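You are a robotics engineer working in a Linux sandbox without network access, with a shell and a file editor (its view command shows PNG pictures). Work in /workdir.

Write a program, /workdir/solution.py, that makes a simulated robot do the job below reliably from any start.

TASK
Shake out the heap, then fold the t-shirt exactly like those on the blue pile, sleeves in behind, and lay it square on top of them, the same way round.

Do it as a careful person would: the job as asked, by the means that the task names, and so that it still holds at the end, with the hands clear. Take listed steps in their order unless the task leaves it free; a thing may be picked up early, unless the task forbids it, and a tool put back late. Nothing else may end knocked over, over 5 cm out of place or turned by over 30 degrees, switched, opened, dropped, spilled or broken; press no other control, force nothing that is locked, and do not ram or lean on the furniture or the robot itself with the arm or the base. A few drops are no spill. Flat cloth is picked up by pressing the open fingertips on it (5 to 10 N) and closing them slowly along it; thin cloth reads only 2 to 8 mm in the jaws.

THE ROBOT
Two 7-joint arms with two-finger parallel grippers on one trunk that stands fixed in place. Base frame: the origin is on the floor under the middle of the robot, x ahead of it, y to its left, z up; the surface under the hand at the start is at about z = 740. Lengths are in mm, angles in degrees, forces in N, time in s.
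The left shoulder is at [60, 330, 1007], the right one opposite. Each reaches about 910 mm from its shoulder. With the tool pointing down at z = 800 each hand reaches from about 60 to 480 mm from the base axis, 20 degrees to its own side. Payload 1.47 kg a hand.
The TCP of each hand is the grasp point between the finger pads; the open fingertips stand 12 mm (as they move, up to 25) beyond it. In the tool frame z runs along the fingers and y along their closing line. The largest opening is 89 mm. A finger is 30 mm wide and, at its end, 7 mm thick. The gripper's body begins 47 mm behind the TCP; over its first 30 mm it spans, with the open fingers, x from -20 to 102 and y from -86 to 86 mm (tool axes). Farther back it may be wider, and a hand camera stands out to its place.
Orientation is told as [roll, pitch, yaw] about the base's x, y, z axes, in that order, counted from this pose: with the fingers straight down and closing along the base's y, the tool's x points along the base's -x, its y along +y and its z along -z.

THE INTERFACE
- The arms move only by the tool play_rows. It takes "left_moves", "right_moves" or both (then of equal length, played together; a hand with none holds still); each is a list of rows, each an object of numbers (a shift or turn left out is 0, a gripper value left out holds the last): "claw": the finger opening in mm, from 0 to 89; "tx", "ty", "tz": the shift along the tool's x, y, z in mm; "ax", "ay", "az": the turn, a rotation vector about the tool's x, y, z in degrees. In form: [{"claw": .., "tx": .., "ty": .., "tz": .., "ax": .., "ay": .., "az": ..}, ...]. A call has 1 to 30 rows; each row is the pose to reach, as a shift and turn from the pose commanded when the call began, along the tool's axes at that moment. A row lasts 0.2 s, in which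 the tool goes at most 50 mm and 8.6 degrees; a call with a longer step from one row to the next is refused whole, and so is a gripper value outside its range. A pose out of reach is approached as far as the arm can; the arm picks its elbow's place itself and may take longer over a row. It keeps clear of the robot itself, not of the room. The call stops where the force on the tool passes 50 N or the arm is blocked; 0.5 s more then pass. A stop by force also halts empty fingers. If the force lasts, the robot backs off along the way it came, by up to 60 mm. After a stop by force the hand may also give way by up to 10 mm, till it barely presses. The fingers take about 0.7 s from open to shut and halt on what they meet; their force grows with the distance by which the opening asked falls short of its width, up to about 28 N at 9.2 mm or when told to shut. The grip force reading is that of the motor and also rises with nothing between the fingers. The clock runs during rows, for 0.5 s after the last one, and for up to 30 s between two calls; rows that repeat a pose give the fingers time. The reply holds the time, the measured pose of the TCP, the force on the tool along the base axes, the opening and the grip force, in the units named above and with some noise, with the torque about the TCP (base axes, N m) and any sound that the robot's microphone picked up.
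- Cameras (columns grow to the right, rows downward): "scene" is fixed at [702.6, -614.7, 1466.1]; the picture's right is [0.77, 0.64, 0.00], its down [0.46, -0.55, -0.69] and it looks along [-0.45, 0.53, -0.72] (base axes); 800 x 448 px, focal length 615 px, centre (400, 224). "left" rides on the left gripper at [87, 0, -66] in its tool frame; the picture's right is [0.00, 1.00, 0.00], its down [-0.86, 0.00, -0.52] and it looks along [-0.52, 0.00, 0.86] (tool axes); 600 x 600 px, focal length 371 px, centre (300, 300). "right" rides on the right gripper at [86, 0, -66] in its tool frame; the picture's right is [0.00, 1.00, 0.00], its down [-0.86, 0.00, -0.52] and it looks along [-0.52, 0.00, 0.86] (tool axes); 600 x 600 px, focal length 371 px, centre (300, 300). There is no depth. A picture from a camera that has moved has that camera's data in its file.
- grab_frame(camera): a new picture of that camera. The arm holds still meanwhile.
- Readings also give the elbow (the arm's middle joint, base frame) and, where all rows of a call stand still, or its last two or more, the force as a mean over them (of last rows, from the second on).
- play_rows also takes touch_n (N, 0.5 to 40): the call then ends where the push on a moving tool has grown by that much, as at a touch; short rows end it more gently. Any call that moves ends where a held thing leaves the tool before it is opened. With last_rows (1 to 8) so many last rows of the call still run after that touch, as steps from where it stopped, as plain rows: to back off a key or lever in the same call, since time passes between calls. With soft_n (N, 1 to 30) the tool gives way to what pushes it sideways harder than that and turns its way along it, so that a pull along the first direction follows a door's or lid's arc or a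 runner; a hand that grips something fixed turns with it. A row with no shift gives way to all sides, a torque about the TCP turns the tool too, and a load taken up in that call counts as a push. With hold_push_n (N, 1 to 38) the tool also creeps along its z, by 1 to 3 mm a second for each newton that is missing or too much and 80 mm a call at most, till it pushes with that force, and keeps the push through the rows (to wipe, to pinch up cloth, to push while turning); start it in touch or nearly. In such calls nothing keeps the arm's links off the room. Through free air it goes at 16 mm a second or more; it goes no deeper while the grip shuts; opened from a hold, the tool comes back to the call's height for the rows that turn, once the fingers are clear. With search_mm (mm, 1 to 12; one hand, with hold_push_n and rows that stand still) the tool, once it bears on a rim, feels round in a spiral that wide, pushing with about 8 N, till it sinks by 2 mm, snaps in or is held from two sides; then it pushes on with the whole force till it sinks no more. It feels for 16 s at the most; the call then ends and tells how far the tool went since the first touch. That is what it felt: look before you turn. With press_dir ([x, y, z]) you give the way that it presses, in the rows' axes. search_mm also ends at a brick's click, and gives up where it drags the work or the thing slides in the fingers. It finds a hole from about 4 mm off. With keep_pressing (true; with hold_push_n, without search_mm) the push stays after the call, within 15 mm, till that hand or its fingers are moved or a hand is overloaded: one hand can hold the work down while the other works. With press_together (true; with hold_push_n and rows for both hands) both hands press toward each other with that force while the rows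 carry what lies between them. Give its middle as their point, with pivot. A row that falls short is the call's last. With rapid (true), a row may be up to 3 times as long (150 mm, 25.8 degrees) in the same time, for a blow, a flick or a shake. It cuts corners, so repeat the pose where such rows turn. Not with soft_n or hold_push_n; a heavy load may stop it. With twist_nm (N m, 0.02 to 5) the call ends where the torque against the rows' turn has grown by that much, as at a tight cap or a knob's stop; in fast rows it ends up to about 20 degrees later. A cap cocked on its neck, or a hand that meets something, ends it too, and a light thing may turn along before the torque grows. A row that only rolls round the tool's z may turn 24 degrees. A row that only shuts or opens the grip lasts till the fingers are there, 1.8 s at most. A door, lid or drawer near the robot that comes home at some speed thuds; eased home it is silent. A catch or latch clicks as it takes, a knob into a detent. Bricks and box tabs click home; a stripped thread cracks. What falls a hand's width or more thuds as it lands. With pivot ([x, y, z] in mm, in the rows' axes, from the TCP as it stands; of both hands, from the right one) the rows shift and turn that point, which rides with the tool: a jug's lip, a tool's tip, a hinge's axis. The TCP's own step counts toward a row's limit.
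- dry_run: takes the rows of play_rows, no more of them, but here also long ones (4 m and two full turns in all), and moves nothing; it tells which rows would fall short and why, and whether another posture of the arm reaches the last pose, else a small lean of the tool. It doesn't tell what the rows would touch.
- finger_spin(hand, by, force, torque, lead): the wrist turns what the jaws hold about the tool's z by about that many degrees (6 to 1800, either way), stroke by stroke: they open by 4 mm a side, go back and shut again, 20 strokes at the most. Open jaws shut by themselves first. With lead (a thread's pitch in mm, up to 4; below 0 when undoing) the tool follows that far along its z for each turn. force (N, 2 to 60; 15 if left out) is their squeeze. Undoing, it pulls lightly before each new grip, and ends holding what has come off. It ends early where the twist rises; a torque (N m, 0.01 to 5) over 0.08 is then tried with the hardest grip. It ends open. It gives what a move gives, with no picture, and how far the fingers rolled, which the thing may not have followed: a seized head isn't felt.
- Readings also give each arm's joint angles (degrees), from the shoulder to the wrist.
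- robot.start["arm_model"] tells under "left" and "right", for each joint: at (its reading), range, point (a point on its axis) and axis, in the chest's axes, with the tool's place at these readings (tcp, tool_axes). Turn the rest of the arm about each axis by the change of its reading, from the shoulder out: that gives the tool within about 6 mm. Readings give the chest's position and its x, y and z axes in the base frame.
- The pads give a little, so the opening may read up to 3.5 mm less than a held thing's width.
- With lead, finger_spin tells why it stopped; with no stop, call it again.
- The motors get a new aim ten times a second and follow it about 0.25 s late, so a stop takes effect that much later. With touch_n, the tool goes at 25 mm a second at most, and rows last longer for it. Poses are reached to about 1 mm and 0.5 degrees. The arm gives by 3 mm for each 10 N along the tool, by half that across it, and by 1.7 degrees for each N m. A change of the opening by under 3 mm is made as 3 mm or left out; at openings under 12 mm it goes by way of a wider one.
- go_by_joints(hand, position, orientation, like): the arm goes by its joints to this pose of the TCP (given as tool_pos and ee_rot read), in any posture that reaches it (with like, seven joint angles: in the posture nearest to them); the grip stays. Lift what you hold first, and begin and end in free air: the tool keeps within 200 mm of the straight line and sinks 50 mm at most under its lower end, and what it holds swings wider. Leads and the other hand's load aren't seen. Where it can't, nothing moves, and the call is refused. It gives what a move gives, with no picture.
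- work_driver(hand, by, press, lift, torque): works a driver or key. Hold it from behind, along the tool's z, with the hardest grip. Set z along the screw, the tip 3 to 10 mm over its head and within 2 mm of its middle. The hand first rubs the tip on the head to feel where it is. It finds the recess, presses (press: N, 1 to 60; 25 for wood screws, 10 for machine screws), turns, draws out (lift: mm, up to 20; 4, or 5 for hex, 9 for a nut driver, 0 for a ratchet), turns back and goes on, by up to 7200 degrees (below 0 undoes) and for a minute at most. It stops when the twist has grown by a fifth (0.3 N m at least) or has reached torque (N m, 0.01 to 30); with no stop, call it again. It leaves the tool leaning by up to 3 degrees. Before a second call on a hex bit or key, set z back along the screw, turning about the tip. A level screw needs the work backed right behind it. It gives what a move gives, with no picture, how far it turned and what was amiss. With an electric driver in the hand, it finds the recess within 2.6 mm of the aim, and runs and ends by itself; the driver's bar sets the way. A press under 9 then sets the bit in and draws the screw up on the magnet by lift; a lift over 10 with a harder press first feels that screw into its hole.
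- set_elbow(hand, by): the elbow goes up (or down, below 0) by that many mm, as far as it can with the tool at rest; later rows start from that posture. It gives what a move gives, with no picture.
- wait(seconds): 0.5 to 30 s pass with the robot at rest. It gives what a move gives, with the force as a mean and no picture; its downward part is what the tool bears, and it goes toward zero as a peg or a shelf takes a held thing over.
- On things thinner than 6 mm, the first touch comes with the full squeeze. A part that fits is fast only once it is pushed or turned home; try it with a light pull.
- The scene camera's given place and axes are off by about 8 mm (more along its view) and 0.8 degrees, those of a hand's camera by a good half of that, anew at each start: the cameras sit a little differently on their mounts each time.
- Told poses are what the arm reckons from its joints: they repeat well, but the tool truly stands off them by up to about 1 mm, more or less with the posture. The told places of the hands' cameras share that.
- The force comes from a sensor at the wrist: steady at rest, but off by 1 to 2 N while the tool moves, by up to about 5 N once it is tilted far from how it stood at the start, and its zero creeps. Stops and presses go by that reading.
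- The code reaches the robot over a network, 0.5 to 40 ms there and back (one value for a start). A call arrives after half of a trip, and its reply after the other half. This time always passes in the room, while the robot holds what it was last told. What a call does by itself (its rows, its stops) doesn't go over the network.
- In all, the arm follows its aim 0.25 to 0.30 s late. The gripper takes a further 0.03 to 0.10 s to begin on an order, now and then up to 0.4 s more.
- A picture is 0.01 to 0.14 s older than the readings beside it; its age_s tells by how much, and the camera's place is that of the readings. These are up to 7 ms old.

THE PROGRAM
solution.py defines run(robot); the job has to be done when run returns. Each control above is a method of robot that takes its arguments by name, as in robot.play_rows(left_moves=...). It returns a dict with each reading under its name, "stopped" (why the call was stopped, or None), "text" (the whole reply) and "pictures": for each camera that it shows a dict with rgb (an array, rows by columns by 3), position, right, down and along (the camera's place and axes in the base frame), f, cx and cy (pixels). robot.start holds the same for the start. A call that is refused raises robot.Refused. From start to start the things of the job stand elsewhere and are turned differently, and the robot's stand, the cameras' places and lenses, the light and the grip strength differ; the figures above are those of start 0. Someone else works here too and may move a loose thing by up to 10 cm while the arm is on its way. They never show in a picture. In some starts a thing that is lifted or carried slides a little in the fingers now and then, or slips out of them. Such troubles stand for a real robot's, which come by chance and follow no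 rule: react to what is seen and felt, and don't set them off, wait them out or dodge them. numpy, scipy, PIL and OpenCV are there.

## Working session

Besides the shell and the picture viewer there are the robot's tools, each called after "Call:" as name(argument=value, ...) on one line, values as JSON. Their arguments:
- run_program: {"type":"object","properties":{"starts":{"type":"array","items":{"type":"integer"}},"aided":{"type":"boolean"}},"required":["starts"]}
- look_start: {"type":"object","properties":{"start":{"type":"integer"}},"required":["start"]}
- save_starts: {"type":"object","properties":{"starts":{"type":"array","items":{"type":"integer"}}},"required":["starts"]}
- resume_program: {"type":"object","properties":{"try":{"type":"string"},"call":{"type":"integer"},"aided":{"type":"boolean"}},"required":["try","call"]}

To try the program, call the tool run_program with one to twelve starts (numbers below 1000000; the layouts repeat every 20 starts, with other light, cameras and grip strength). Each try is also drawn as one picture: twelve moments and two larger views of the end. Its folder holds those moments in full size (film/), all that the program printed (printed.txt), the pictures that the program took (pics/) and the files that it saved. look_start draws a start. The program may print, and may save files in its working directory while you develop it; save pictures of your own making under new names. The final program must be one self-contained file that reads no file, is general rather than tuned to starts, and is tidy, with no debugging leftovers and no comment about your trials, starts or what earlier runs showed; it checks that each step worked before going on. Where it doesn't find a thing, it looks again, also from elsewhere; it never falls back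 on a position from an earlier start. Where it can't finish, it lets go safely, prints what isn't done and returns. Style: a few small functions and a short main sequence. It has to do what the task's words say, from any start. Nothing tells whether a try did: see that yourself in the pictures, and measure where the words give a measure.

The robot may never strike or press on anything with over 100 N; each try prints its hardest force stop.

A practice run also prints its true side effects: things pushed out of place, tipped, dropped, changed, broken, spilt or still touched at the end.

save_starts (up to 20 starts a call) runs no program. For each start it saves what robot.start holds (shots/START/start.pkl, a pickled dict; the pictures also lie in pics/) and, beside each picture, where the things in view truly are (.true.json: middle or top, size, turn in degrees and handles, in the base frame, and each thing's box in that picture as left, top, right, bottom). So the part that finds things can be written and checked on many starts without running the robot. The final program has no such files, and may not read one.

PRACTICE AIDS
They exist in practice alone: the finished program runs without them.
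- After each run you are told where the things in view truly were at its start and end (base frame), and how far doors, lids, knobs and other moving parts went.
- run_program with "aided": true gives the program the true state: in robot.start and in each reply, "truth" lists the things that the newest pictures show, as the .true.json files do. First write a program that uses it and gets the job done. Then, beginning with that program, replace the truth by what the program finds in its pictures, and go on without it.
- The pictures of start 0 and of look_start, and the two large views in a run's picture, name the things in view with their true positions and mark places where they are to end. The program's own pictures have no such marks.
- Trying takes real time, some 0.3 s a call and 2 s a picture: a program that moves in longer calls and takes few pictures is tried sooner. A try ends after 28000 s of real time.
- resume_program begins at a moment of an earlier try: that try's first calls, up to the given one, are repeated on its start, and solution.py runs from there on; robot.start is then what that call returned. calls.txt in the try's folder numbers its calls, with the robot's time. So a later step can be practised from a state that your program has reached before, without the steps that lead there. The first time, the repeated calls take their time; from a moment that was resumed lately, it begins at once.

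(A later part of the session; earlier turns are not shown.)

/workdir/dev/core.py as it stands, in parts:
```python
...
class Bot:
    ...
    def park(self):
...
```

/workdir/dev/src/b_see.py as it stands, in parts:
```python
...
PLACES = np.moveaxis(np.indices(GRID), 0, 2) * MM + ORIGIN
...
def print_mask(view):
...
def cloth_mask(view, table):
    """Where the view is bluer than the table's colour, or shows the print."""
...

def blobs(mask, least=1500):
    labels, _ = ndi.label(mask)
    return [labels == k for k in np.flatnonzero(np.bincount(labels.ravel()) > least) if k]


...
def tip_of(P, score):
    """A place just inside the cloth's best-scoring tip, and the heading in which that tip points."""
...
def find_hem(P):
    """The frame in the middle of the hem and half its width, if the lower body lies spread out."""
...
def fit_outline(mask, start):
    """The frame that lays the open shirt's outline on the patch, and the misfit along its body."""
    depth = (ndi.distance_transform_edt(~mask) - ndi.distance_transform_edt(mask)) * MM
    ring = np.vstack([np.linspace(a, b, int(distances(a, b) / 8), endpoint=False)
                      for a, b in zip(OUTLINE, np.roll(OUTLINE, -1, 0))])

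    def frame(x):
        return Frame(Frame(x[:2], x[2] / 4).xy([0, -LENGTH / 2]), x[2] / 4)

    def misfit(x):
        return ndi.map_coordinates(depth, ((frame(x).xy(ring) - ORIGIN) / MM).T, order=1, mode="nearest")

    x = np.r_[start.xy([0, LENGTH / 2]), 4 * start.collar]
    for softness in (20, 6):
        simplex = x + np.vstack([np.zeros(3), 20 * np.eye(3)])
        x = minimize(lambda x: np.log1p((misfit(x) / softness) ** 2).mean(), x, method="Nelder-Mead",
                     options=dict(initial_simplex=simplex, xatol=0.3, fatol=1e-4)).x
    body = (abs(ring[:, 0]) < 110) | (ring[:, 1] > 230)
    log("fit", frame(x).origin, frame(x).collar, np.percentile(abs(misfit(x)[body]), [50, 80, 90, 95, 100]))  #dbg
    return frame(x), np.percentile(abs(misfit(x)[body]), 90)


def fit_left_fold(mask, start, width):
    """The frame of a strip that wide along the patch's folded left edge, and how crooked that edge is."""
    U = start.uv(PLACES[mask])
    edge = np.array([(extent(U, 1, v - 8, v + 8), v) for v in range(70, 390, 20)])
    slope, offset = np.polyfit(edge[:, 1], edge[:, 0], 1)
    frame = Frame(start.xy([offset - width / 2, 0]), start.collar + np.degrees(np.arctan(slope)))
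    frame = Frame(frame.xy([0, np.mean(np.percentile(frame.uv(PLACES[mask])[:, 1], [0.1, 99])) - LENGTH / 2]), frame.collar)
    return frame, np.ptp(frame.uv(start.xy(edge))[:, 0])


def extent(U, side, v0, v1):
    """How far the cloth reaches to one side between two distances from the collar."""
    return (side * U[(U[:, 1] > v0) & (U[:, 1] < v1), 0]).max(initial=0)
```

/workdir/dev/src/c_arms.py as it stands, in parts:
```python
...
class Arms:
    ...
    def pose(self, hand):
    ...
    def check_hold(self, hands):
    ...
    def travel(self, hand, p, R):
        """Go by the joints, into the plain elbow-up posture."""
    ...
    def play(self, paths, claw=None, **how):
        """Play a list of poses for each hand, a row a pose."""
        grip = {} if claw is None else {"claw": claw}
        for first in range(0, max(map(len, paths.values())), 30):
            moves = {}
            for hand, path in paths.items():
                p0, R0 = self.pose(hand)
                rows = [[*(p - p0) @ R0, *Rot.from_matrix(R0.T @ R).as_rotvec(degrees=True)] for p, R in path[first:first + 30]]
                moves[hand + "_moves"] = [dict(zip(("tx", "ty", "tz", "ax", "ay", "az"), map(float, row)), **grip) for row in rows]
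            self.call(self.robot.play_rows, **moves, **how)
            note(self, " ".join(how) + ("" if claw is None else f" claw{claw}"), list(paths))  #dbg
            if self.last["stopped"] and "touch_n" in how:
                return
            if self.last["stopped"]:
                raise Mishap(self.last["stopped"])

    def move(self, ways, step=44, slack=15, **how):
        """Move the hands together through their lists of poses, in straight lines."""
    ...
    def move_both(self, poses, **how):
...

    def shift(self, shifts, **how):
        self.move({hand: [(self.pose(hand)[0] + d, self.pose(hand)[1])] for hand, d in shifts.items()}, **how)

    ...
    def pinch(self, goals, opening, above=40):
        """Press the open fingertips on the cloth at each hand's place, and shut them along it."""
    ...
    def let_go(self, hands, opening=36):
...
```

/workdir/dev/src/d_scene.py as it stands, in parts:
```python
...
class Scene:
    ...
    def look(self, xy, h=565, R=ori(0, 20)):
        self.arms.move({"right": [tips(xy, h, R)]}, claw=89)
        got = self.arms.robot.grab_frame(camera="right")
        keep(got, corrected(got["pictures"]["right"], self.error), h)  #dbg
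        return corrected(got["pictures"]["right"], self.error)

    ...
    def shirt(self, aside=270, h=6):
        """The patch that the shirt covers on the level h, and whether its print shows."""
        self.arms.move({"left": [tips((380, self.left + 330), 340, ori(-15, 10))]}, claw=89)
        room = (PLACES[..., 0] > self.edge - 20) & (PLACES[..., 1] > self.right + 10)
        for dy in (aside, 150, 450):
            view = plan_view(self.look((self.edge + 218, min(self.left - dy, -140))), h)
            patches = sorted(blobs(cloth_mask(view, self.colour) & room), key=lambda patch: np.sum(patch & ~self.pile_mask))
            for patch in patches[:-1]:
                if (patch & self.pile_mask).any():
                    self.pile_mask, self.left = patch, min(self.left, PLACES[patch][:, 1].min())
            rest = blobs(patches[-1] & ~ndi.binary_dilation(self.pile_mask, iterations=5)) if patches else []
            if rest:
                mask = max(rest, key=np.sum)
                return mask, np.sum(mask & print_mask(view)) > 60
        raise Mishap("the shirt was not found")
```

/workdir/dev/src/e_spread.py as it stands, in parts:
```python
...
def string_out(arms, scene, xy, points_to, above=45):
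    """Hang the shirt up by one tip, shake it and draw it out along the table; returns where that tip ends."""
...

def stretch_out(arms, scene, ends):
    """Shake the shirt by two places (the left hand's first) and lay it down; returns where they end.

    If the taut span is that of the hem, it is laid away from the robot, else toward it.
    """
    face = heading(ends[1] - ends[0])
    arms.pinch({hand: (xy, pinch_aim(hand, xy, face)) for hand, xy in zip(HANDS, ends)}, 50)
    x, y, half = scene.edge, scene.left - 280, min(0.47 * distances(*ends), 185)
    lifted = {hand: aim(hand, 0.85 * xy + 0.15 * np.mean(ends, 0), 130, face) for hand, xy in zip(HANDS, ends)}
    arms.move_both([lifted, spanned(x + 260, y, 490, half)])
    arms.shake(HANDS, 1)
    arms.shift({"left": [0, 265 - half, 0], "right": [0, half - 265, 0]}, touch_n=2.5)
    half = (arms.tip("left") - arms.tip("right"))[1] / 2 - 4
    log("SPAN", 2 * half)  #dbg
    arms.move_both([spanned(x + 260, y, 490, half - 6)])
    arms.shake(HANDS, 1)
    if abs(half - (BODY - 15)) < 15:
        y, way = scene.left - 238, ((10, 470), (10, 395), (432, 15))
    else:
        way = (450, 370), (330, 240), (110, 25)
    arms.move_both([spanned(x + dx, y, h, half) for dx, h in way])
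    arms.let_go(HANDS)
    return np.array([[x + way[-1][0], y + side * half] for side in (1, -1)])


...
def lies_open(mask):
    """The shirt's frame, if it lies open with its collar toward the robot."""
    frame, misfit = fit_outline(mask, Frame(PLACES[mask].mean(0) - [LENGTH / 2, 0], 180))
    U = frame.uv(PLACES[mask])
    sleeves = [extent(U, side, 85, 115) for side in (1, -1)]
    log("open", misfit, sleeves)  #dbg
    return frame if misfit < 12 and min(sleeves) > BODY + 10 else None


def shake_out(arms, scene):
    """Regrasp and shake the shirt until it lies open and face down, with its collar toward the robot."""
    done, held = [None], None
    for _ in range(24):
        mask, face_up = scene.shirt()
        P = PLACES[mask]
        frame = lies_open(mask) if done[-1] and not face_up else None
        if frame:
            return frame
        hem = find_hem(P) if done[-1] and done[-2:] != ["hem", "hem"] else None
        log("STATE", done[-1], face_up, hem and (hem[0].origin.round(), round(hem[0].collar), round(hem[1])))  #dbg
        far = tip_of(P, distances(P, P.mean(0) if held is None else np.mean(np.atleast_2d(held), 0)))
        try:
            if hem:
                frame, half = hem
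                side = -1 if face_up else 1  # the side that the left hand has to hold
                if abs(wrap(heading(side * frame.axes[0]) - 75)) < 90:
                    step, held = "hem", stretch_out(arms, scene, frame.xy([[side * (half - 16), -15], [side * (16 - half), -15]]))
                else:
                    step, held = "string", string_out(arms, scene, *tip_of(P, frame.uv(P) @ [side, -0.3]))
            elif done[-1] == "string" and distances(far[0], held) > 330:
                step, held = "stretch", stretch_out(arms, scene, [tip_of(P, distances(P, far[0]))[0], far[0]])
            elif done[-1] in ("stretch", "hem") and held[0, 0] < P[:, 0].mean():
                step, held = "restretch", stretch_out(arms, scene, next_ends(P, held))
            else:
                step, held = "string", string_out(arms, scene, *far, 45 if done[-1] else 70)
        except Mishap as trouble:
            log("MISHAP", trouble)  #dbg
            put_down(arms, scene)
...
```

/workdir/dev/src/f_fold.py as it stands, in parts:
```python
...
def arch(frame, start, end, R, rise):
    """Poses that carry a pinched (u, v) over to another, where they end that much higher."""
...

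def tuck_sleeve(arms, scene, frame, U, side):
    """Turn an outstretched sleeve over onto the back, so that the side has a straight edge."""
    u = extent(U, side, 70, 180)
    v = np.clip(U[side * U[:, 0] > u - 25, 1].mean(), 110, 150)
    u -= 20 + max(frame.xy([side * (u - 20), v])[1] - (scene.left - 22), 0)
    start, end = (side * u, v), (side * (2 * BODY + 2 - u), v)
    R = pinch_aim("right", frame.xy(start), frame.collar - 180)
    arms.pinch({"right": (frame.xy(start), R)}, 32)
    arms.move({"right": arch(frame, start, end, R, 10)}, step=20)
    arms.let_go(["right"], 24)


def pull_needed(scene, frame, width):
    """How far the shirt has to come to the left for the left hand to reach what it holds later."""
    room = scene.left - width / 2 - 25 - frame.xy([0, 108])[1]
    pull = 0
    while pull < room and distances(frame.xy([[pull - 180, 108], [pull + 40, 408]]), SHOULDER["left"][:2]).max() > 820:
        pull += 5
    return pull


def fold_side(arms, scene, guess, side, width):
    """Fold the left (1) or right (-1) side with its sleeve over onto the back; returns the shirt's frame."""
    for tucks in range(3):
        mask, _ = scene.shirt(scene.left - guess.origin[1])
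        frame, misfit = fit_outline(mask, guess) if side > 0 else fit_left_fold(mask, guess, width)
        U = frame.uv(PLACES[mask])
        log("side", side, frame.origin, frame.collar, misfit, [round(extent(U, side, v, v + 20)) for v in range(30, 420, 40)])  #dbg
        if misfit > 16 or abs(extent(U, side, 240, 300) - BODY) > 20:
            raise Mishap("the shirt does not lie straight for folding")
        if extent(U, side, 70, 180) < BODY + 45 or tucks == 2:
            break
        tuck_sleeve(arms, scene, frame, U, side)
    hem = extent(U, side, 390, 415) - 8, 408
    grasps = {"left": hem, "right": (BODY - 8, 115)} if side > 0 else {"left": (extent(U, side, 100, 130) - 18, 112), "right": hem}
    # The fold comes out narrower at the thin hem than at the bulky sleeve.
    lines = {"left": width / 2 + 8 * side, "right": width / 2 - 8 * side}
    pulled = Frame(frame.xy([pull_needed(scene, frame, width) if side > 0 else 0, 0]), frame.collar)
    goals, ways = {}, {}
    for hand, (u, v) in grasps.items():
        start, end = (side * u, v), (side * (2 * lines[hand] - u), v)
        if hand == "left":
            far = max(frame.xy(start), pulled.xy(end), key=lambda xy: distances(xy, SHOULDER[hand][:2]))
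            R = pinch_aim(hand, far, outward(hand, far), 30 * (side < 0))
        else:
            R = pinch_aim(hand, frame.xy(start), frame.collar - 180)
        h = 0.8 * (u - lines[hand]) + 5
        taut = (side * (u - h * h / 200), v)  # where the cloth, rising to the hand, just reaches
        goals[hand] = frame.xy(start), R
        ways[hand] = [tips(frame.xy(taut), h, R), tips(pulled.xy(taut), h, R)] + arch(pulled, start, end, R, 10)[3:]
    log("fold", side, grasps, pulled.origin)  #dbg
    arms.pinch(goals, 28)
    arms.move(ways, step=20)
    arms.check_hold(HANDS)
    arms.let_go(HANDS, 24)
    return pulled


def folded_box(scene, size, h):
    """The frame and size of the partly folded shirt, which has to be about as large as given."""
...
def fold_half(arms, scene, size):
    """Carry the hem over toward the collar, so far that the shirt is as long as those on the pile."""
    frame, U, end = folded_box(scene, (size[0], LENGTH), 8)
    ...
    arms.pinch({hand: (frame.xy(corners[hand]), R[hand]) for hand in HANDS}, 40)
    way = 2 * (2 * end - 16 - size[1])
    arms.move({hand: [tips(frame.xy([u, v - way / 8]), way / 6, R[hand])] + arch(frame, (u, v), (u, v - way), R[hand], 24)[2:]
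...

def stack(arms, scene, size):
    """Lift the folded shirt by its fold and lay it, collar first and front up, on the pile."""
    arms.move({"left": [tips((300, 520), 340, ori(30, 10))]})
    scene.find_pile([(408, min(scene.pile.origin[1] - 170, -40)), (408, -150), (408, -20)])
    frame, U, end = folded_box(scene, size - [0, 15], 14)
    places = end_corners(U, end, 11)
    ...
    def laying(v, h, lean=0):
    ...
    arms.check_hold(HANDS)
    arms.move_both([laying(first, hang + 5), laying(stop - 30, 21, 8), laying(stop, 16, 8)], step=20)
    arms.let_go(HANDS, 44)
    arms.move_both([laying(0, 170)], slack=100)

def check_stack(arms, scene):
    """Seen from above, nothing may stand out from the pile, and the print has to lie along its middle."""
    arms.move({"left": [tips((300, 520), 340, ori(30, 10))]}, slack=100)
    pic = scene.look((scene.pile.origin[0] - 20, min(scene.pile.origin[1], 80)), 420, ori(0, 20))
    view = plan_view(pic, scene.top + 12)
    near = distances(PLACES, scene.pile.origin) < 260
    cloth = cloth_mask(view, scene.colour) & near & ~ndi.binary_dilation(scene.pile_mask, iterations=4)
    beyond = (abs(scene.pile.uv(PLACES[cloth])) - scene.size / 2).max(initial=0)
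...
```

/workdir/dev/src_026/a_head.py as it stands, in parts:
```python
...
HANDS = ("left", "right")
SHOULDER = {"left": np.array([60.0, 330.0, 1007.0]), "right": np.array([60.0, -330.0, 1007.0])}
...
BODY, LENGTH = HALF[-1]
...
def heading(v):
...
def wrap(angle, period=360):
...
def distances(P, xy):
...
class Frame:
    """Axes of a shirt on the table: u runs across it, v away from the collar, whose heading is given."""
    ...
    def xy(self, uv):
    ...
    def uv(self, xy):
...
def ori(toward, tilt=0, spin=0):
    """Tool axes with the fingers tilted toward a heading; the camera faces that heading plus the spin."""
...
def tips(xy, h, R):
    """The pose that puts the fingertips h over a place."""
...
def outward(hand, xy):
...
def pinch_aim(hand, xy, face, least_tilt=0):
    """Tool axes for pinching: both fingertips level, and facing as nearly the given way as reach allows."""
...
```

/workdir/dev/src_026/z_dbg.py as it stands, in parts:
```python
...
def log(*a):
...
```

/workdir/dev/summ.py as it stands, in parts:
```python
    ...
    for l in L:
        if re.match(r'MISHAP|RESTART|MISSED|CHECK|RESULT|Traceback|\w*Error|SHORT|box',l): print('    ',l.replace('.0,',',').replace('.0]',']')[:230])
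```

```bash
cd /workdir; cp -r dev/src dev/src_031; python3 - <<'E'
p='/workdir/dev/src/b_see.py'; s=open(p).read()
s=s.replace('''def blobs(mask, least=1500):''','''def marks_on(mask, view):
    """The places on a patch of cloth that are far less blue than the rest of it."""
    blueness = view[..., 2] - view[..., 0]
    return PLACES[ndi.binary_erosion(mask, iterations=3) & (blueness < np.nanmedian(blueness[mask]) / 2)]


def blobs(mask, least=1500):''')
s=s.replace('''OUTLINE, -1, 0))])
''','''OUTLINE, -1, 0))])
    ring = ring[ring[:, 1] < LENGTH - 35]  # the hem may be turned under
''')
s=s.replace('''    frame = Frame(frame.xy([0, np.mean(np.percentile(frame.uv(PLACES[mask])[:, 1], [0.1, 99])) - LENGTH / 2]), frame.collar)''','''    frame = Frame(frame.xy([0, frame.uv(PLACES[mask])[:, 1].min()]), frame.collar)''')
s=s.replace('''    return (side * U[(U[:, 1] > v0) & (U[:, 1] < v1), 0]).max(initial=0)
''','''    return (side * U[(U[:, 1] > v0) & (U[:, 1] < v1), 0]).max(initial=0)


def length_at(U, u):
    return U[abs(U[:, 0] - u) < 10, 1].max(initial=0)
''')
open(p,'w').write(s)

p='/workdir/dev/src/c_arms.py'; s=open(p).read()
s=s.replace('''        """Play a list of poses for each hand, a row a pose."""
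        grip = {} if claw is None else {"claw": claw}
        for first in range(0, max(map(len, paths.values())), 30):
            moves = {}
            for hand, path in paths.items():
                p0, R0 = self.pose(hand)
                rows = [[*(p - p0) @ R0, *Rot.from_matrix(R0.T @ R).as_rotvec(degrees=True)] for p, R in path[first:first + 30]]
                moves[hand + "_moves"] = [dict(zip(("tx", "ty", "tz", "ax", "ay", "az"), map(float, row)), **grip) for row in rows]
''','''        """Play a list of poses for each hand, a row a pose, with one opening for all rows or one for each."""
        count = max(map(len, paths.values()))
        claws = np.empty((count, 0)) if claw is None else np.broadcast_to(claw, count)[:, None]
        for first in range(0, count, 30):
            moves = {}
            for hand, path in paths.items():
                p0, R0 = self.pose(hand)
                rows = [[*(p - p0) @ R0, *Rot.from_matrix(R0.T @ R).as_rotvec(degrees=True), *opening]
                        for (p, R), opening in list(zip(path, claws))[first:first + 30]]
                moves[hand + "_moves"] = [dict(zip(("tx", "ty", "tz", "ax", "ay", "az", "claw"), map(float, row))) for row in rows]
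''')
s=s.replace('''    def shift(self, shifts, **how):''','''    def park(self, hand, pose):
        """Go to a pose in free air with open fingers, and there untwist the arm if its posture has drifted."""
        self.move({hand: [pose]}, slack=60, claw=89)
        if abs(self.last[hand + "_joint angles"][2]) > 80:
            log("UNTWIST", hand, self.last[hand + "_joint angles"])  #dbg
            self.travel(hand, *pose)
            log("UNTWISTED", hand, self.last[hand + "_joint angles"])  #dbg

    def shift(self, shifts, **how):''')
open(p,'w').write(s)

p='/workdir/dev/src/d_scene.py'; s=open(p).read()
s=s.replace('''self.arms.move({"right": [tips(xy, h, R)]}, claw=89)''','''self.arms.park("right", tips(xy, h, R))''')
s=s.replace('''self.arms.move({"left": [tips((380, self.left + 330), 340, ori(-15, 10))]}, claw=89)''','''self.arms.park("left", tips((380, self.left + 330), 340, ori(-15, 10)))''')
s=s.replace("on the level h, and whether its print shows.","on the level h, and the places where its print shows.")
s=s.replace("return mask, np.sum(mask & print_mask(view)) > 60","return mask, marks_on(mask, view)")
open(p,'w').write(s)

p='/workdir/dev/src/e_spread.py'; s=open(p).read()
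s=s.replace("def stretch_out(arms, scene, ends):","def stretch_out(arms, scene, ends, opening=50):")
s=s.replace("for hand, xy in zip(HANDS, ends)}, 50)","for hand, xy in zip(HANDS, ends)}, opening)")
s=s.replace('''    log("open", misfit, sleeves)  #dbg
    return frame if misfit < 12 and min(sleeves) > BODY + 10 else None
''','''    lengths = [length_at(U, u) for u in (-130, 0, 130)]
    log("open", misfit, sleeves, lengths)  #dbg
    return frame if misfit < 12 and min(sleeves) > BODY + 10 and LENGTH - 35 < min(lengths) and np.ptp(lengths) < 25 else None


def take_hem(arms, scene, P, marks, frame, half):
    """Stretch the shirt by its hem so that it lands face down; if the hands can't take it so, turn it first."""
    side = -1 if np.sum(frame.uv(marks)[:, 1] > -255) > 10 else 1  # the side that the left hand has to hold
    ends = frame.xy([[side * (half - 14), -10], [side * (14 - half), -10]])
    log("HEM side", side, frame.uv(marks)[:, 1].max(initial=-999), len(marks))  #dbg
    if abs(wrap(heading(ends[0] - ends[1]) - 75)) < 90 and distances(ends[0], SHOULDER["left"][:2]) < 845:
        return "hem", stretch_out(arms, scene, ends, 40)
    return "string", string_out(arms, scene, *tip_of(P, frame.uv(P) @ [side, -0.3]))
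''')
a=s.index("    for _ in range(24):"); b=s.index('            elif done[-1] == "string"')
s=s[:a]+'''    for _ in range(STEPS):
        mask, marks = scene.shirt()
        P = PLACES[mask]
        stretched = done[-1] in ("stretch", "restretch", "hem")
        frame = lies_open(mask) if stretched and len(marks) < 100 else None
        if frame:
            return frame
        hem = find_hem(P) if stretched and done[-3:] != ["hem"] * 3 else None
        log("STATE", done[-1], len(marks) > 100, hem and (hem[0].origin.round(), round(hem[0].collar), round(hem[1])))  #dbg
        far = tip_of(P, distances(P, P.mean(0) if held is None else np.mean(np.atleast_2d(held), 0)))
        try:
            if hem:
                step, held = take_hem(arms, scene, P, marks, *hem)
'''+s[b:]
open(p,'w').write(s)

p='/workdir/dev/src/f_fold.py'; s=open(p).read()
a=s.index("def tuck_sleeve"); b=s.index("def pull_needed")
s=s[:a]+'''def tuck_sleeve(arms, scene, frame, U, side):
    """Turn a sleeve over onto the back, so that the side has a straight edge."""
    u = extent(U, side, 70, 180)
    v = np.clip(U[side * U[:, 0] > u - 25, 1].mean(), 110, 135)
    u -= 18 + max(frame.xy([side * (u - 18), v])[1] - (scene.left - 22), 0)
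    start, end = (side * u, v), (side * (BODY - 52), v)
    R = pinch_aim("right", frame.xy(start), frame.collar - 180)
    arms.pinch({"right": (frame.xy(start), R)}, 32)
    arms.move({"right": arch(frame, start, end, R, 14)}, step=20)
    arms.let_go(["right"], 24)


'''+s[b:]
s=s.replace("if misfit > 16 or abs(extent(U, side, 240, 300) - BODY) > 20:","if misfit > 20 or abs(extent(U, side, 240, 300) - BODY) > 25:")
s=s.replace("< BODY + 45 or tucks == 2","< BODY + 20 or tucks == 2")
a=s.index("    hem = extent(U, side, 390"); b=s.index("    pulled = Frame(")
s=s[:a]+'''    v = length_at(U, side * (BODY - 30)) - 20
    hem, sleeve = (extent(U, side, v - 18, v + 7) - 8, v), (extent(U, side, 100, 130) - 16, 114)
    grasps = {"left": hem, "right": sleeve} if side > 0 else {"left": sleeve, "right": hem}
    # What the fingers gather up at the hem is lost to the flap, while the sleeve's bulk pushes the fold outward.
    lines = {hand: width / 2 + (16 if grasps[hand] is hem else -8) for hand in HANDS}
'''+s[b:]
s=s.replace("arch(pulled, start, end, R, 10)[3:]","arch(pulled, start, end, R, 10 if grasps[hand] is hem else 17)[3:]")
s=s.replace('''    arms.check_hold(HANDS)
    arms.let_go(HANDS, 24)''','''    arms.check_hold(HANDS)
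    arms.let_go(HANDS, 28)''')
s=s.replace("way = 2 * (2 * end - 16 - size[1])","way = 2 * (2 * end - 30 - size[1])")
s=s.replace("folded_box(scene, size - [0, 15], 14)","folded_box(scene, size, 14)")
s=s.replace('''    arms.move({"left": [tips((300, 520), 340, ori(30, 10))]})
    scene.find_pile''','''    arms.park("left", tips((300, 520), 340, ori(30, 10)))
    scene.find_pile''').replace('''arms.move({"left": [tips((300, 520), 340, ori(30, 10))]}, slack=100)''','''arms.park("left", tips((300, 520), 340, ori(30, 10)))''')
s=s.replace('''    arms.move_both([laying(first, hang + 5), laying(stop - 30, 21, 8), laying(stop, 16, 8)], step=20)
    arms.let_go(HANDS, 44)
''','''    arms.move_both([laying(first, hang + 5), laying(stop - 30, V["h"] + 5, 8), laying(stop, V["h"], 8)], step=20)
    arms.check_hold(HANDS)
    away = [laying(stop + k * V["back"] / 6, V["h"], 8 - k * V["back"] / 30) for k in range(1, 7)]
    arms.play({hand: [pair[hand] for pair in away] for hand in HANDS}, V["claws"])
    arms.let_go(HANDS, V["claws"][-1])
''')
s=s.replace('''    near = distances(PLACES, scene.pile.origin) < 260
    cloth = cloth_mask(view, scene.colour) & near & ~ndi''','''    near = max(blobs(cloth_mask(view, scene.colour)), key=lambda patch: np.sum(patch & scene.pile_mask))
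    cloth = near & ~ndi''')
open(p,'w').write(s)
E
cat > /tmp/v.py <<'E'
import os
_k = int(os.getcwd().split("start")[-1])
STEPS = 11
V = [dict(h=18, back=24, claws=[0, 14, 22, 30, 38, 44]), dict(h=28, back=12, claws=[0, 14, 18, 22, 22, 22]), dict(h=28, back=30, claws=[0, 16, 24, 32, 32, 32])][_k % 3]
log("VAR", V)
E
python3 dev/build.py /tmp/v.py; sed -i "s/if re.match(r'MISHAP|/if re.match(r'VAR|UNTW|MISHAP|/" dev/summ.py
```

```text
778 lines
```

Call:
run_program(starts=[32,33,34,35,36,37,38,39,40,42,46,47], aided=true)

```text
start 32: the program ran to its end; ended at 507 s after 232 calls; force stops 2, the hardest at 50 N; side effects: none; picture: runs/032_start32/film.png
truly, at the start (base frame, mm): blue painting t-shirt middle [515.0, -263.0, 775.0], its own corners (two of the hem, then the upper outer ends) [[508.0, -307.0, 741.0], [488.0, -257.0, 742.0], [506.0, -147.0, 741.0], [573.0, -302.0, 741.0]], the middle of its top edge [516.0, -233.0, 796.0], 18% lying open; folded painting t-shirt middle [345.0, 48.0, 771.0], turned -89.0 degrees; folded painting t-shirt middle [355.0, 52.0, 750.0], turned -91.0 degrees
truly, at the end (base frame, mm): blue painting t-shirt middle [329.0, 53.0, 799.0], its own corners (two of the hem, then the upper outer ends) [[415.0, 93.0, 792.0], [379.0, -3.0, 791.0], [352.0, 41.0, 794.0], [342.0, 80.0, 791.0]], the middle of its top edge [453.0, 59.0, 783.0], 28% lying open; folded painting t-shirt middle [345.0, 48.0, 771.0], turned -89.0 degrees; folded painting t-shirt middle [355.0, 52.0, 750.0], turned -91.0 degrees

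start 33: the program ran to its end; ended at 434 s after 190 calls; force stops 0; side effects: none; picture: runs/032_start33/film.png
truly, at the start (base frame, mm): blue painting t-shirt middle [615.0, -213.0, 775.0], its own corners (two of the hem, then the upper outer ends) [[608.0, -257.0, 741.0], [588.0, -207.0, 742.0], [605.0, -97.0, 741.0], [673.0, -253.0, 741.0]], the middle of its top edge [616.0, -183.0, 796.0], 18% lying open; folded painting t-shirt middle [468.0, 146.0, 771.0], turned -84.0 degrees; folded painting t-shirt middle [480.0, 154.0, 750.0], turned -87.0 degrees
truly, at the end (base frame, mm): blue painting t-shirt middle [458.0, -311.0, 747.0], its own corners (two of the hem, then the upper outer ends) [[651.0, -137.0, 742.0], [653.0, -434.0, 742.0], [376.0, -566.0, 743.0], [381.0, -77.0, 742.0]], the middle of its top edge [431.0, -322.0, 742.0], 71% lying open; folded painting t-shirt middle [468.0, 146.0, 771.0], turned -84.0 degrees; folded painting t-shirt middle [480.0, 154.0, 750.0], turned -87.0 degrees

start 34: the program ran to its end; ended at 618 s after 270 calls; force stops 0; side effects: none; picture: runs/032_start34/film.png
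truly, at the start (base frame, mm): blue painting t-shirt middle [515.0, -213.0, 775.0], its own corners (two of the hem, then the upper outer ends) [[508.0, -257.0, 741.0], [488.0, -207.0, 742.0], [506.0, -97.0, 741.0], [573.0, -252.0, 741.0]], the middle of its top edge [516.0, -183.0, 796.0], 18% lying open; folded painting t-shirt middle [397.0, 115.0, 771.0], turned -111.0 degrees; folded painting t-shirt middle [406.0, 119.0, 750.0], turned -114.0 degrees
truly, at the end (base frame, mm): blue painting t-shirt middle [472.0, -255.0, 748.0], its own corners (two of the hem, then the upper outer ends) [[657.0, -201.0, 766.0], [681.0, -328.0, 763.0], [364.0, -308.0, 769.0], [398.0, -218.0, 755.0]], the middle of its top edge [284.0, -216.0, 742.0], 49% lying open; washing basket middle [807.0, 140.0, 782.0], turned 93.0 degrees; folded painting t-shirt middle [397.0, 115.0, 771.0], turned -111.0 degrees; folded painting t-shirt middle [406.0, 119.0, 750.0], turned -114.0 degrees

start 35: the program ran to its end; ended at 492 s after 218 calls; force stops 0; side effects: none; picture: runs/032_start35/film.png
truly, at the start (base frame, mm): blue painting t-shirt middle [515.0, -237.0, 775.0], its own corners (two of the hem, then the upper outer ends) [[522.0, -193.0, 741.0], [542.0, -243.0, 742.0], [525.0, -352.0, 741.0], [457.0, -197.0, 741.0]], the middle of its top edge [514.0, -267.0, 796.0], 18% lying open; folded painting t-shirt middle [398.0, 49.0, 771.0], turned -83.0 degrees; folded painting t-shirt middle [409.0, 58.0, 750.0], turned -86.0 degrees; washing basket middle [764.0, 77.0, 782.0], turned 82.0 degrees
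truly, at the end (base frame, mm): blue painting t-shirt middle [388.0, 40.0, 793.0], its own corners (two of the hem, then the upper outer ends) [[417.0, 121.0, 794.0], [456.0, -39.0, 786.0], [421.0, 8.0, 794.0], [445.0, 106.0, 785.0]], the middle of its top edge [518.0, 0.0, 779.0], 34% lying open; folded painting t-shirt middle [398.0, 49.0, 771.0], turned -83.0 degrees; folded painting t-shirt middle [409.0, 58.0, 750.0], turned -86.0 degrees

start 36: the program ran to its end; ended at 438 s after 187 calls; force stops 0; side effects: none; picture: runs/032_start36/film.png
truly, at the start (base frame, mm): blue painting t-shirt middle [515.0, -237.0, 775.0], its own corners (two of the hem, then the upper outer ends) [[522.0, -193.0, 741.0], [542.0, -243.0, 742.0], [525.0, -352.0, 741.0], [457.0, -197.0, 741.0]], the middle of its top edge [514.0, -267.0, 796.0], 18% lying open; folded painting t-shirt middle [392.0, 6.0, 771.0], turned -104.0 degrees; folded painting t-shirt middle [402.0, 6.0, 750.0], turned -107.0 degrees
truly, at the end (base frame, mm): blue painting t-shirt middle [420.0, -370.0, 745.0], its own corners (two of the hem, then the upper outer ends) [[636.0, -199.0, 742.0], [647.0, -518.0, 750.0], [346.0, -523.0, 746.0], [338.0, -177.0, 741.0]], the middle of its top edge [225.0, -382.0, 742.0], 90% lying open; folded painting t-shirt middle [392.0, 6.0, 771.0], turned -104.0 degrees; folded painting t-shirt middle [402.0, 6.0, 750.0], turned -107.0 degrees; washing basket middle [812.0, 53.0, 782.0], turned 91.0 degrees

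start 37: the program ran to its end; ended at 332 s after 153 calls; force stops 0; side effects: none; picture: runs/032_start37/film.png
truly, at the start (base frame, mm): blue painting t-shirt middle [518.0, -241.0, 772.0], its own corners (two of the hem, then the upper outer ends) [[439.0, -245.0, 741.0], [511.0, -236.0, 741.0], [567.0, -339.0, 741.0], [463.0, -164.0, 741.0]], the middle of its top edge [602.0, -263.0, 745.0], 20% lying open; folded painting t-shirt middle [372.0, 12.0, 771.0], turned -97.0 degrees; folded painting t-shirt middle [382.0, 9.0, 750.0], turned -99.0 degrees; washing basket middle [796.0, 51.0, 782.0], turned 98.0 degrees
truly, at the end (base frame, mm): blue painting t-shirt middle [461.0, -299.0, 748.0], its own corners (two of the hem, then the upper outer ends) [[640.0, -219.0, 753.0], [694.0, -353.0, 757.0], [415.0, -347.0, 758.0], [344.0, -230.0, 756.0]], the middle of its top edge [271.0, -333.0, 742.0], 61% lying open; folded painting t-shirt middle [372.0, 12.0, 771.0], turned -97.0 degrees; folded painting t-shirt middle [382.0, 9.0, 750.0], turned -99.0 degrees

start 38: the program ran to its end; ended at 488 s after 217 calls; force stops 0; side effects: none; picture: runs/032_start38/film.png
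truly, at the start (base frame, mm): blue painting t-shirt middle [565.0, -163.0, 775.0], its own corners (two of the hem, then the upper outer ends) [[558.0, -207.0, 741.0], [538.0, -157.0, 742.0], [556.0, -47.0, 741.0], [623.0, -202.0, 741.0]], the middle of its top edge [566.0, -133.0, 796.0], 18% lying open; folded painting t-shirt middle [430.0, 110.0, 771.0], turned -78.0 degrees; folded painting t-shirt middle [441.0, 122.0, 750.0], turned -80.0 degrees
truly, at the end (base frame, mm): blue painting t-shirt middle [412.0, 103.0, 798.0], its own corners (two of the hem, then the upper outer ends) [[455.0, 223.0, 762.0], [471.0, 81.0, 794.0], [447.0, 89.0, 808.0], [462.0, 135.0, 796.0]], the middle of its top edge [536.0, 70.0, 783.0], 29% lying open; folded painting t-shirt middle [430.0, 110.0, 771.0], turned -78.0 degrees; folded painting t-shirt middle [441.0, 122.0, 750.0], turned -80.0 degrees

start 39: the program ran to its end; ended at 591 s after 263 calls; force stops 1, the hardest at 50 N; side effects: none; picture: runs/032_start39/film.png
truly, at the start (base frame, mm): blue painting t-shirt middle [518.0, -241.0, 772.0], its own corners (two of the hem, then the upper outer ends) [[439.0, -245.0, 741.0], [511.0, -236.0, 741.0], [568.0, -339.0, 741.0], [463.0, -164.0, 741.0]], the middle of its top edge [602.0, -263.0, 745.0], 20% lying open; folded painting t-shirt middle [436.0, 58.0, 771.0], turned -105.0 degrees; folded painting t-shirt middle [446.0, 58.0, 750.0], turned -107.0 degrees
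truly, at the end (base frame, mm): blue painting t-shirt middle [429.0, 61.0, 795.0], its own corners (two of the hem, then the upper outer ends) [[486.0, 114.0, 788.0], [475.0, -21.0, 783.0], [430.0, -5.0, 792.0], [495.0, 36.0, 788.0]], the middle of its top edge [532.0, -18.0, 782.0], 32% lying open; folded painting t-shirt middle [436.0, 58.0, 771.0], turned -105.0 degrees; folded painting t-shirt middle [446.0, 58.0, 750.0], turned -107.0 degrees

start 40: the program ran to its end; ended at 442 s after 196 calls; force stops 0; side effects: none; picture: runs/032_start40/film.png
truly, at the start (base frame, mm): blue painting t-shirt middle [512.0, -259.0, 772.0], its own corners (two of the hem, then the upper outer ends) [[591.0, -255.0, 741.0], [519.0, -264.0, 741.0], [463.0, -161.0, 741.0], [567.0, -336.0, 741.0]], the middle of its top edge [428.0, -237.0, 745.0], 21% lying open; folded painting t-shirt middle [370.0, 54.0, 771.0], turned -113.0 degrees; folded painting t-shirt middle [379.0, 58.0, 750.0], turned -116.0 degrees; washing basket middle [769.0, 73.0, 782.0], turned 86.0 degrees
truly, at the end (base frame, mm): blue painting t-shirt middle [471.0, -352.0, 759.0], its own corners (two of the hem, then the upper outer ends) [[538.0, -514.0, 742.0], [452.0, -489.0, 742.0], [409.0, -326.0, 758.0], [456.0, -385.0, 741.0]], the middle of its top edge [434.0, -168.0, 742.0], 28% lying open; folded painting t-shirt middle [370.0, 54.0, 771.0], turned -113.0 degrees; folded painting t-shirt middle [379.0, 58.0, 750.0], turned -116.0 degrees

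start 42: the program ran to its end; ended at 483 s after 215 calls; force stops 0; side effects: none; picture: runs/032_start42/film.png
truly, at the start (base frame, mm): blue painting t-shirt middle [515.0, -263.0, 775.0], its own corners (two of the hem, then the upper outer ends) [[508.0, -307.0, 741.0], [488.0, -257.0, 742.0], [506.0, -147.0, 741.0], [573.0, -302.0, 741.0]], the middle of its top edge [516.0, -233.0, 796.0], 18% lying open; folded painting t-shirt middle [400.0, 73.0, 771.0], turned -82.0 degrees; folded painting t-shirt middle [411.0, 84.0, 750.0], turned -85.0 degrees
truly, at the end (base frame, mm): blue painting t-shirt middle [391.0, 73.0, 796.0], its own corners (two of the hem, then the upper outer ends) [[419.0, 177.0, 799.0], [444.0, -23.0, 776.0], [454.0, 91.0, 796.0], [472.0, 104.0, 805.0]], the middle of its top edge [522.0, 58.0, 783.0], 32% lying open; folded painting t-shirt middle [399.0, 73.0, 771.0], turned -82.0 degrees; folded painting t-shirt middle [411.0, 84.0, 750.0], turned -85.0 degrees

start 46: the program ran to its end; ended at 456 s after 211 calls; force stops 0; side effects: none; picture: runs/032_start46/film.png
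truly, at the start (base frame, mm): blue painting t-shirt middle [515.0, -263.0, 775.0], its own corners (two of the hem, then the upper outer ends) [[508.0, -307.0, 741.0], [488.0, -257.0, 742.0], [505.0, -147.0, 741.0], [573.0, -303.0, 741.0]], the middle of its top edge [516.0, -233.0, 796.0], 18% lying open; folded painting t-shirt middle [351.0, 76.0, 771.0], turned -83.0 degrees; folded painting t-shirt middle [362.0, 85.0, 750.0], turned -86.0 degrees; washing basket middle [807.0, 49.0, 782.0], turned 90.0 degrees
truly, at the end (base frame, mm): blue painting t-shirt middle [339.0, 72.0, 796.0], its own corners (two of the hem, then the upper outer ends) [[394.0, 151.0, 789.0], [407.0, 2.0, 792.0], [375.0, 27.0, 793.0], [362.0, 135.0, 800.0]], the middle of its top edge [464.0, 69.0, 783.0], 32% lying open; folded painting t-shirt middle [350.0, 76.0, 771.0], turned -84.0 degrees; folded painting t-shirt middle [362.0, 85.0, 750.0], turned -86.0 degrees

start 47: the program ran to its end; ended at 455 s after 196 calls; force stops 0; side effects: none; picture: runs/032_start47/film.png
truly, at the start (base frame, mm): blue painting t-shirt middle [518.0, -241.0, 772.0], its own corners (two of the hem, then the upper outer ends) [[439.0, -245.0, 741.0], [511.0, -236.0, 741.0], [567.0, -339.0, 741.0], [463.0, -164.0, 741.0]], the middle of its top edge [602.0, -263.0, 745.0], 20% lying open; folded painting t-shirt middle [379.0, 36.0, 771.0], turned -61.0 degrees; folded painting t-shirt middle [385.0, 41.0, 750.0], turned -64.0 degrees; washing basket middle [792.0, 74.0, 782.0], turned 91.0 degrees
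truly, at the end (base frame, mm): blue painting t-shirt middle [422.0, -335.0, 745.0], its own corners (two of the hem, then the upper outer ends) [[635.0, -512.0, 744.0], [641.0, -194.0, 747.0], [312.0, -169.0, 742.0], [343.0, -510.0, 751.0]], the middle of its top edge [227.0, -319.0, 742.0], 90% lying open; folded painting t-shirt middle [379.0, 36.0, 771.0], turned -61.0 degrees; folded painting t-shirt middle [385.0, 41.0, 750.0], turned -64.0 degrees; washing basket middle [792.0, 74.0, 782.0], turned 91.0 degrees
```

```bash
cd /workdir; python3 dev/summ.py 032 | grep -v VAR
```

```text
032_start32 -ss(472)S(468)H!!s(496)S(293) F F
     MISHAP stopped in row 1 (right hand): the force on the tool passed its limit at 50 N (the readings are from after the stop); the commanded pose is now the measured one
     MISHAP stopped in row 1 (right hand): the force on the tool passed its limit at 50 N (the readings are from after the stop); the commanded pose is now the measured one
     box [444.59, -277.5] 183.14 [187.94, 439.97] 0.92 [[90, 81], [89, 94], [89, 90], [92, 89], [93, 92], [93, 94], [94, 94]]
     box [353.92, -280.36] 181.02 [186.9, 217.86] 0.92 [[93, 91], [91, 93], [92, 93]]
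     CHECK 15.0 [-94, -116] [98, 130] 755 [-7.54, 21.35] [186, 230]
     RESULT {'corners': [[81, 117], [69, -94], [-95, -106], [-96, 103]], 'neck': [-9, -108], 'own': [[-44, -71], [52, -33], [7, -7], [-32, 2]], 'top': 823, 'est': [[-4, 1], -1]}
032_start33 -ss(467)S(322)H^s^(408)S^s^(479)S(444)Rs(480) || 
     RESTART the shirt does not come to lie open
032_start34 -ss(450)S(342)R^s(441)S^(326)R(271)H(280)H(281) F F || 
     box [458.41, -248.03] 175.24 [191, 418.72] 0.88 [[83, 84], [84, 84], [87, 81], [92, 85], [95, 92], [95, 95], [96, 95]]
     MISSED
     box [466.26, -256.63] 177.27 [197.78, 412.87] 0.86 [[99, 67], [95, 72], [95, 80], [96, 85], [98, 90], [97, 93], [83, 97]]
     MISSED
     box [474.97, -260.75] 177.97 [201.66, 414.3] 0.84 [[101, 65], [97, 71], [95, 79], [97, 83], [100, 89], [98, 93], [84, 101]]
     RESTART the fingers did not get hold of the shirt
032_start35 -s^(496)S(406)Rs(487)S(295) F F || 
     box [457.97, -277.29] 173.83 [196.8, 437.02] 0.91 [[87, 97], [92, 93], [94, 96], [97, 97], [97, 98], [94, 97], [92, 95]]
     MISSED
     box [476.07, -277.79] 175.12 [198.35, 431.65] 0.91 [[86, 98], [89, 97], [94, 99], [97, 99], [98, 98], [95, 97], [94, 99]]
     UNTWIST left [111, 43.7, -161.7, 130.4, 16.9, 82.7, -25.5]
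     UNTWISTED left [9, -49.3, -28.4, 129.8, -24.3, 86.1, 17.4]
     box [393.07, -268.46] 177.4 [208.42, 234.85] 0.89 [[77, 104], [104, 103], [103, 104], [95, 103]]
     CHECK 29.04 [-104.34, -131.88] [124.63, 128.56] 623 [36.21, 15.97] [191.18, 232.61]
     RESULT {'corners': [[-104, 109], [93, 117], [121, -99], [-67, -119]], 'neck': [63, -113], 'own': [[-69, -28], [94, -47], [43, -18], [-51, -54]], 'top': 814, 'est': [[-2, -4], -2]}
     RESTART the shirt does not lie square on the pile
032_start36 -s^(433)S^(502)Rsss^s^(420)S^s^(435)S(290) || 
     RESTART the shirt does not come to lie open
032_start37 -s(471)S^(469)R(289) F F || 
     box [463, -290] 180.0 [200, 450] 0.9 [[96, 96], [96, 96], [94, 98], [98, 100], [100, 100], [94, 100], [82, 98]]
     MISSED
     box [471.08, -301.72] 183.43 [226.35, 443.48] 0.88 [[112, 112], [110, 112], [108, 113], [112, 112], [113, 105], [105, 99], [92, 93]]
     RESTART a fold did not come out at the size of those on the pile
032_start38 -ss(431)S(353)Hs(483)S(285) F F || 
     box [481.2, -225.75] 174.81 [181.43, 432.58] 0.86 [[57, 87], [68, 78], [76, 75], [85, 84], [90, 88], [91, 90], [85, 89]]
     UNTWIST right [-55.7, -9.4, 87.1, 57.4, -1.2, 106, 32.3]
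     UNTWISTED right [11.6, 1.6, 36.3, 56.9, -16.5, 107.5, 40.8]
     box [389.45, -217.43] 172.87 [175.63, 221.53] 0.91 [[86, 86], [88, 88], [88, 87]]
     CHECK 17.61 [-111.99, -117.06] [93.72, 129.14] 706 [39.01, 29.79] [188.74, 230.3]
     RESULT {'corners': [[-87, 109], [77, 120], [93, -99], [-116, -50]], 'neck': [61, -95], 'own': [[-105, -48], [37, -34], [24, -12], [-18, -36]], 'top': 827, 'est': [[-3, 3], -1]}
     RESTART the shirt does not lie square on the pile
032_start39 -s(456)S^(446)R^!^s(466)S(302)H^s(456)S^(304) F F
     MISHAP stopped in row 1 (right hand): the force on the tool passed its limit at 50 N (the readings are from after the stop); the commanded pose is now the measured one
     box [461.91, -281.61] 175.7 [193.98, 439.63] 0.9 [[85, 97], [88, 92], [92, 92], [97, 95], [96, 94], [94, 94], [92, 96]]
     UNTWIST left [111.6, 44, -162.1, 130.8, 16.5, 82.4, -25.3]
     UNTWISTED left [8.9, -49.5, -28.4, 130, -24.1, 85.9, 17.3]
     box [377.65, -270.78] 177.9 [200.57, 224.39] 0.9 [[87, 100], [100, 98], [97, 98]]
     UNTWIST right [-55.9, -26.5, 86.1, 80.9, 15.3, 83.6, 34.4]
     UNTWISTED right [42.8, 3.4, 12.1, 81.4, -17.2, 83.7, 55.1]
     CHECK 22.54 [-117.78, -124.27] [113.68, 118.47] 620 [23.97, 14] [190.49, 231.9]
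     RESULT {'corners': [[85, 104], [112, -95], [-88, -117], [-94, 104]], 'neck': [49, -112], 'own': [[-67, -34], [66, -58], [62, -11], [6, -63]], 'top': 819, 'est': [[-2, -2], -1]}
032_start40 -ss(427)S(333)R^s^(475)S^(322)R(308)H(301)H(311)H || 
     RESTART the shirt does not come to lie open
032_start42 -ss(473)S(308)Hs(483)S(288) F F
     box [452.59, -256.48] 180.82 [183.75, 428.73] 0.9 [[87, 83], [88, 72], [89, 79], [91, 84], [92, 87], [89, 89], [92, 90]]
     box [373.75, -255.51] 183.18 [200.25, 237.19] 0.86 [[91, 97], [95, 95], [100, 99], [86, 98]]
     UNTWIST right [-48.9, -30.4, 80.2, 82.2, 18.8, 85.6, 36.2]
     UNTWISTED right [32.6, 2.3, 27.9, 82.6, -18.6, 85.4, 60.5]
     CHECK 23.1 [-106.67, -124.85] [118.4, 127.35] 700 [22.37, -1.4] [190.6, 231.85]
     RESULT {'corners': [[-89, 108], [87, 111], [73, -117], [-86, -110]], 'neck': [32, -120], 'own': [[-100, -34], [101, -31], [-10, -57], [-21, -77]], 'top': 821, 'est': [[-5, -0], -2]}
032_start46 -ss(448)S(347)Hs(478)S(288) F F
     box [445, -275] 180.0 [194, 438] 0.94 [[95, 93], [93, 93], [93, 93], [97, 95], [97, 97], [97, 93], [95, 89]]
     box [358.67, -275.53] 181.08 [206.15, 223.21] 0.91 [[103, 103], [102, 94], [97, 100]]
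     CHECK 19.48 [-102.89, -125.28] [114.23, 121.3] 696 [12.25, 13.61] [189.5, 232.29]
     RESULT {'corners': [[-99, 99], [91, 113], [108, -95], [-90, -113]], 'neck': [19, -113], 'own': [[-70, -52], [80, -49], [51, -20], [-57, -18]], 'top': 818, 'est': [[-3, 1], 0]}
032_start47 -s(462)S^(475)R^s^(432)S^s^(463)S^s^(489)S(443)R(305) || 
     RESTART the shirt does not come to lie open
```

```bash
cd /workdir; cat > dev/stages.py <<'E'
"""usage: stages.py run starts... -> rows: before left fold, after left fold, before right fold, strip, package, end"""
import sys,re,subprocess,glob
from PIL import Image, ImageDraw
run=sys.argv[1]; rows=sys.argv[2].split(','); S=sys.argv[3:]
sc=min(1900/len(S)/460,0.9); W=int(460*sc); HH={'p':330,'e':380}
M=Image.new('RGB',(W*len(S),sum(int(HH.get(r,500)*sc) for r in rows)))
for c,s in enumerate(S):
    d=f'runs/{run}_start{s}'; L=open(d+'/log.txt').read().splitlines(); last=None; F={}; yc=-300; pile=None
    for l in L:
        m=re.match(r'#(\d+) look',l)
        if m: last=int(m[1])
        n=[float(x) for x in re.findall(r"-?\d+\.?\d*",l)]
        if l.startswith('open'): F={}
        if l.startswith('side 1'): F.setdefault('o',(last,n[1],n[2])); F['l']=(last,n[1],n[2])
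        if l.startswith('side -1'): F.setdefault('a',(last,n[1],n[2]-40)); F['r']=(last,n[1],n[2]-40)
        if l.startswith('box'):
            if n[4]>330: F.setdefault('s',(last,n[0]-n[4]/2,n[1]))
            else: F['p']=(last,n[0]-n[4]/2-30,n[1])
        if l.startswith('pile?'): pile=n
        if l.startswith('CHECK'): F['e']=(last,pile[0]-160,pile[1])
    y=0
    for r in rows:
        h=HH.get(r,500)
        if r in F:
            k,x0,yc=F[r]; x0-=30
            i=Image.open(f'{d}/raw_{k:03d}.png').crop((int((yc-230+950)/2),int((x0-150)/2),int((yc+230+950)/2),int((x0+h-150)/2))).resize((W,int(h*sc)),Image.LANCZOS)
            ImageDraw.Draw(i).text((3,3),f'{s}/{k}',fill=(255,255,0)); M.paste(i,(c*W,y))
        y+=int(h*sc)
M.save('/tmp/m.png')
E
python3 dev/stages.py 032 o,l,r,s,p,e 32 34 35 37 38 39 42 46
```

```text
(no output)
```

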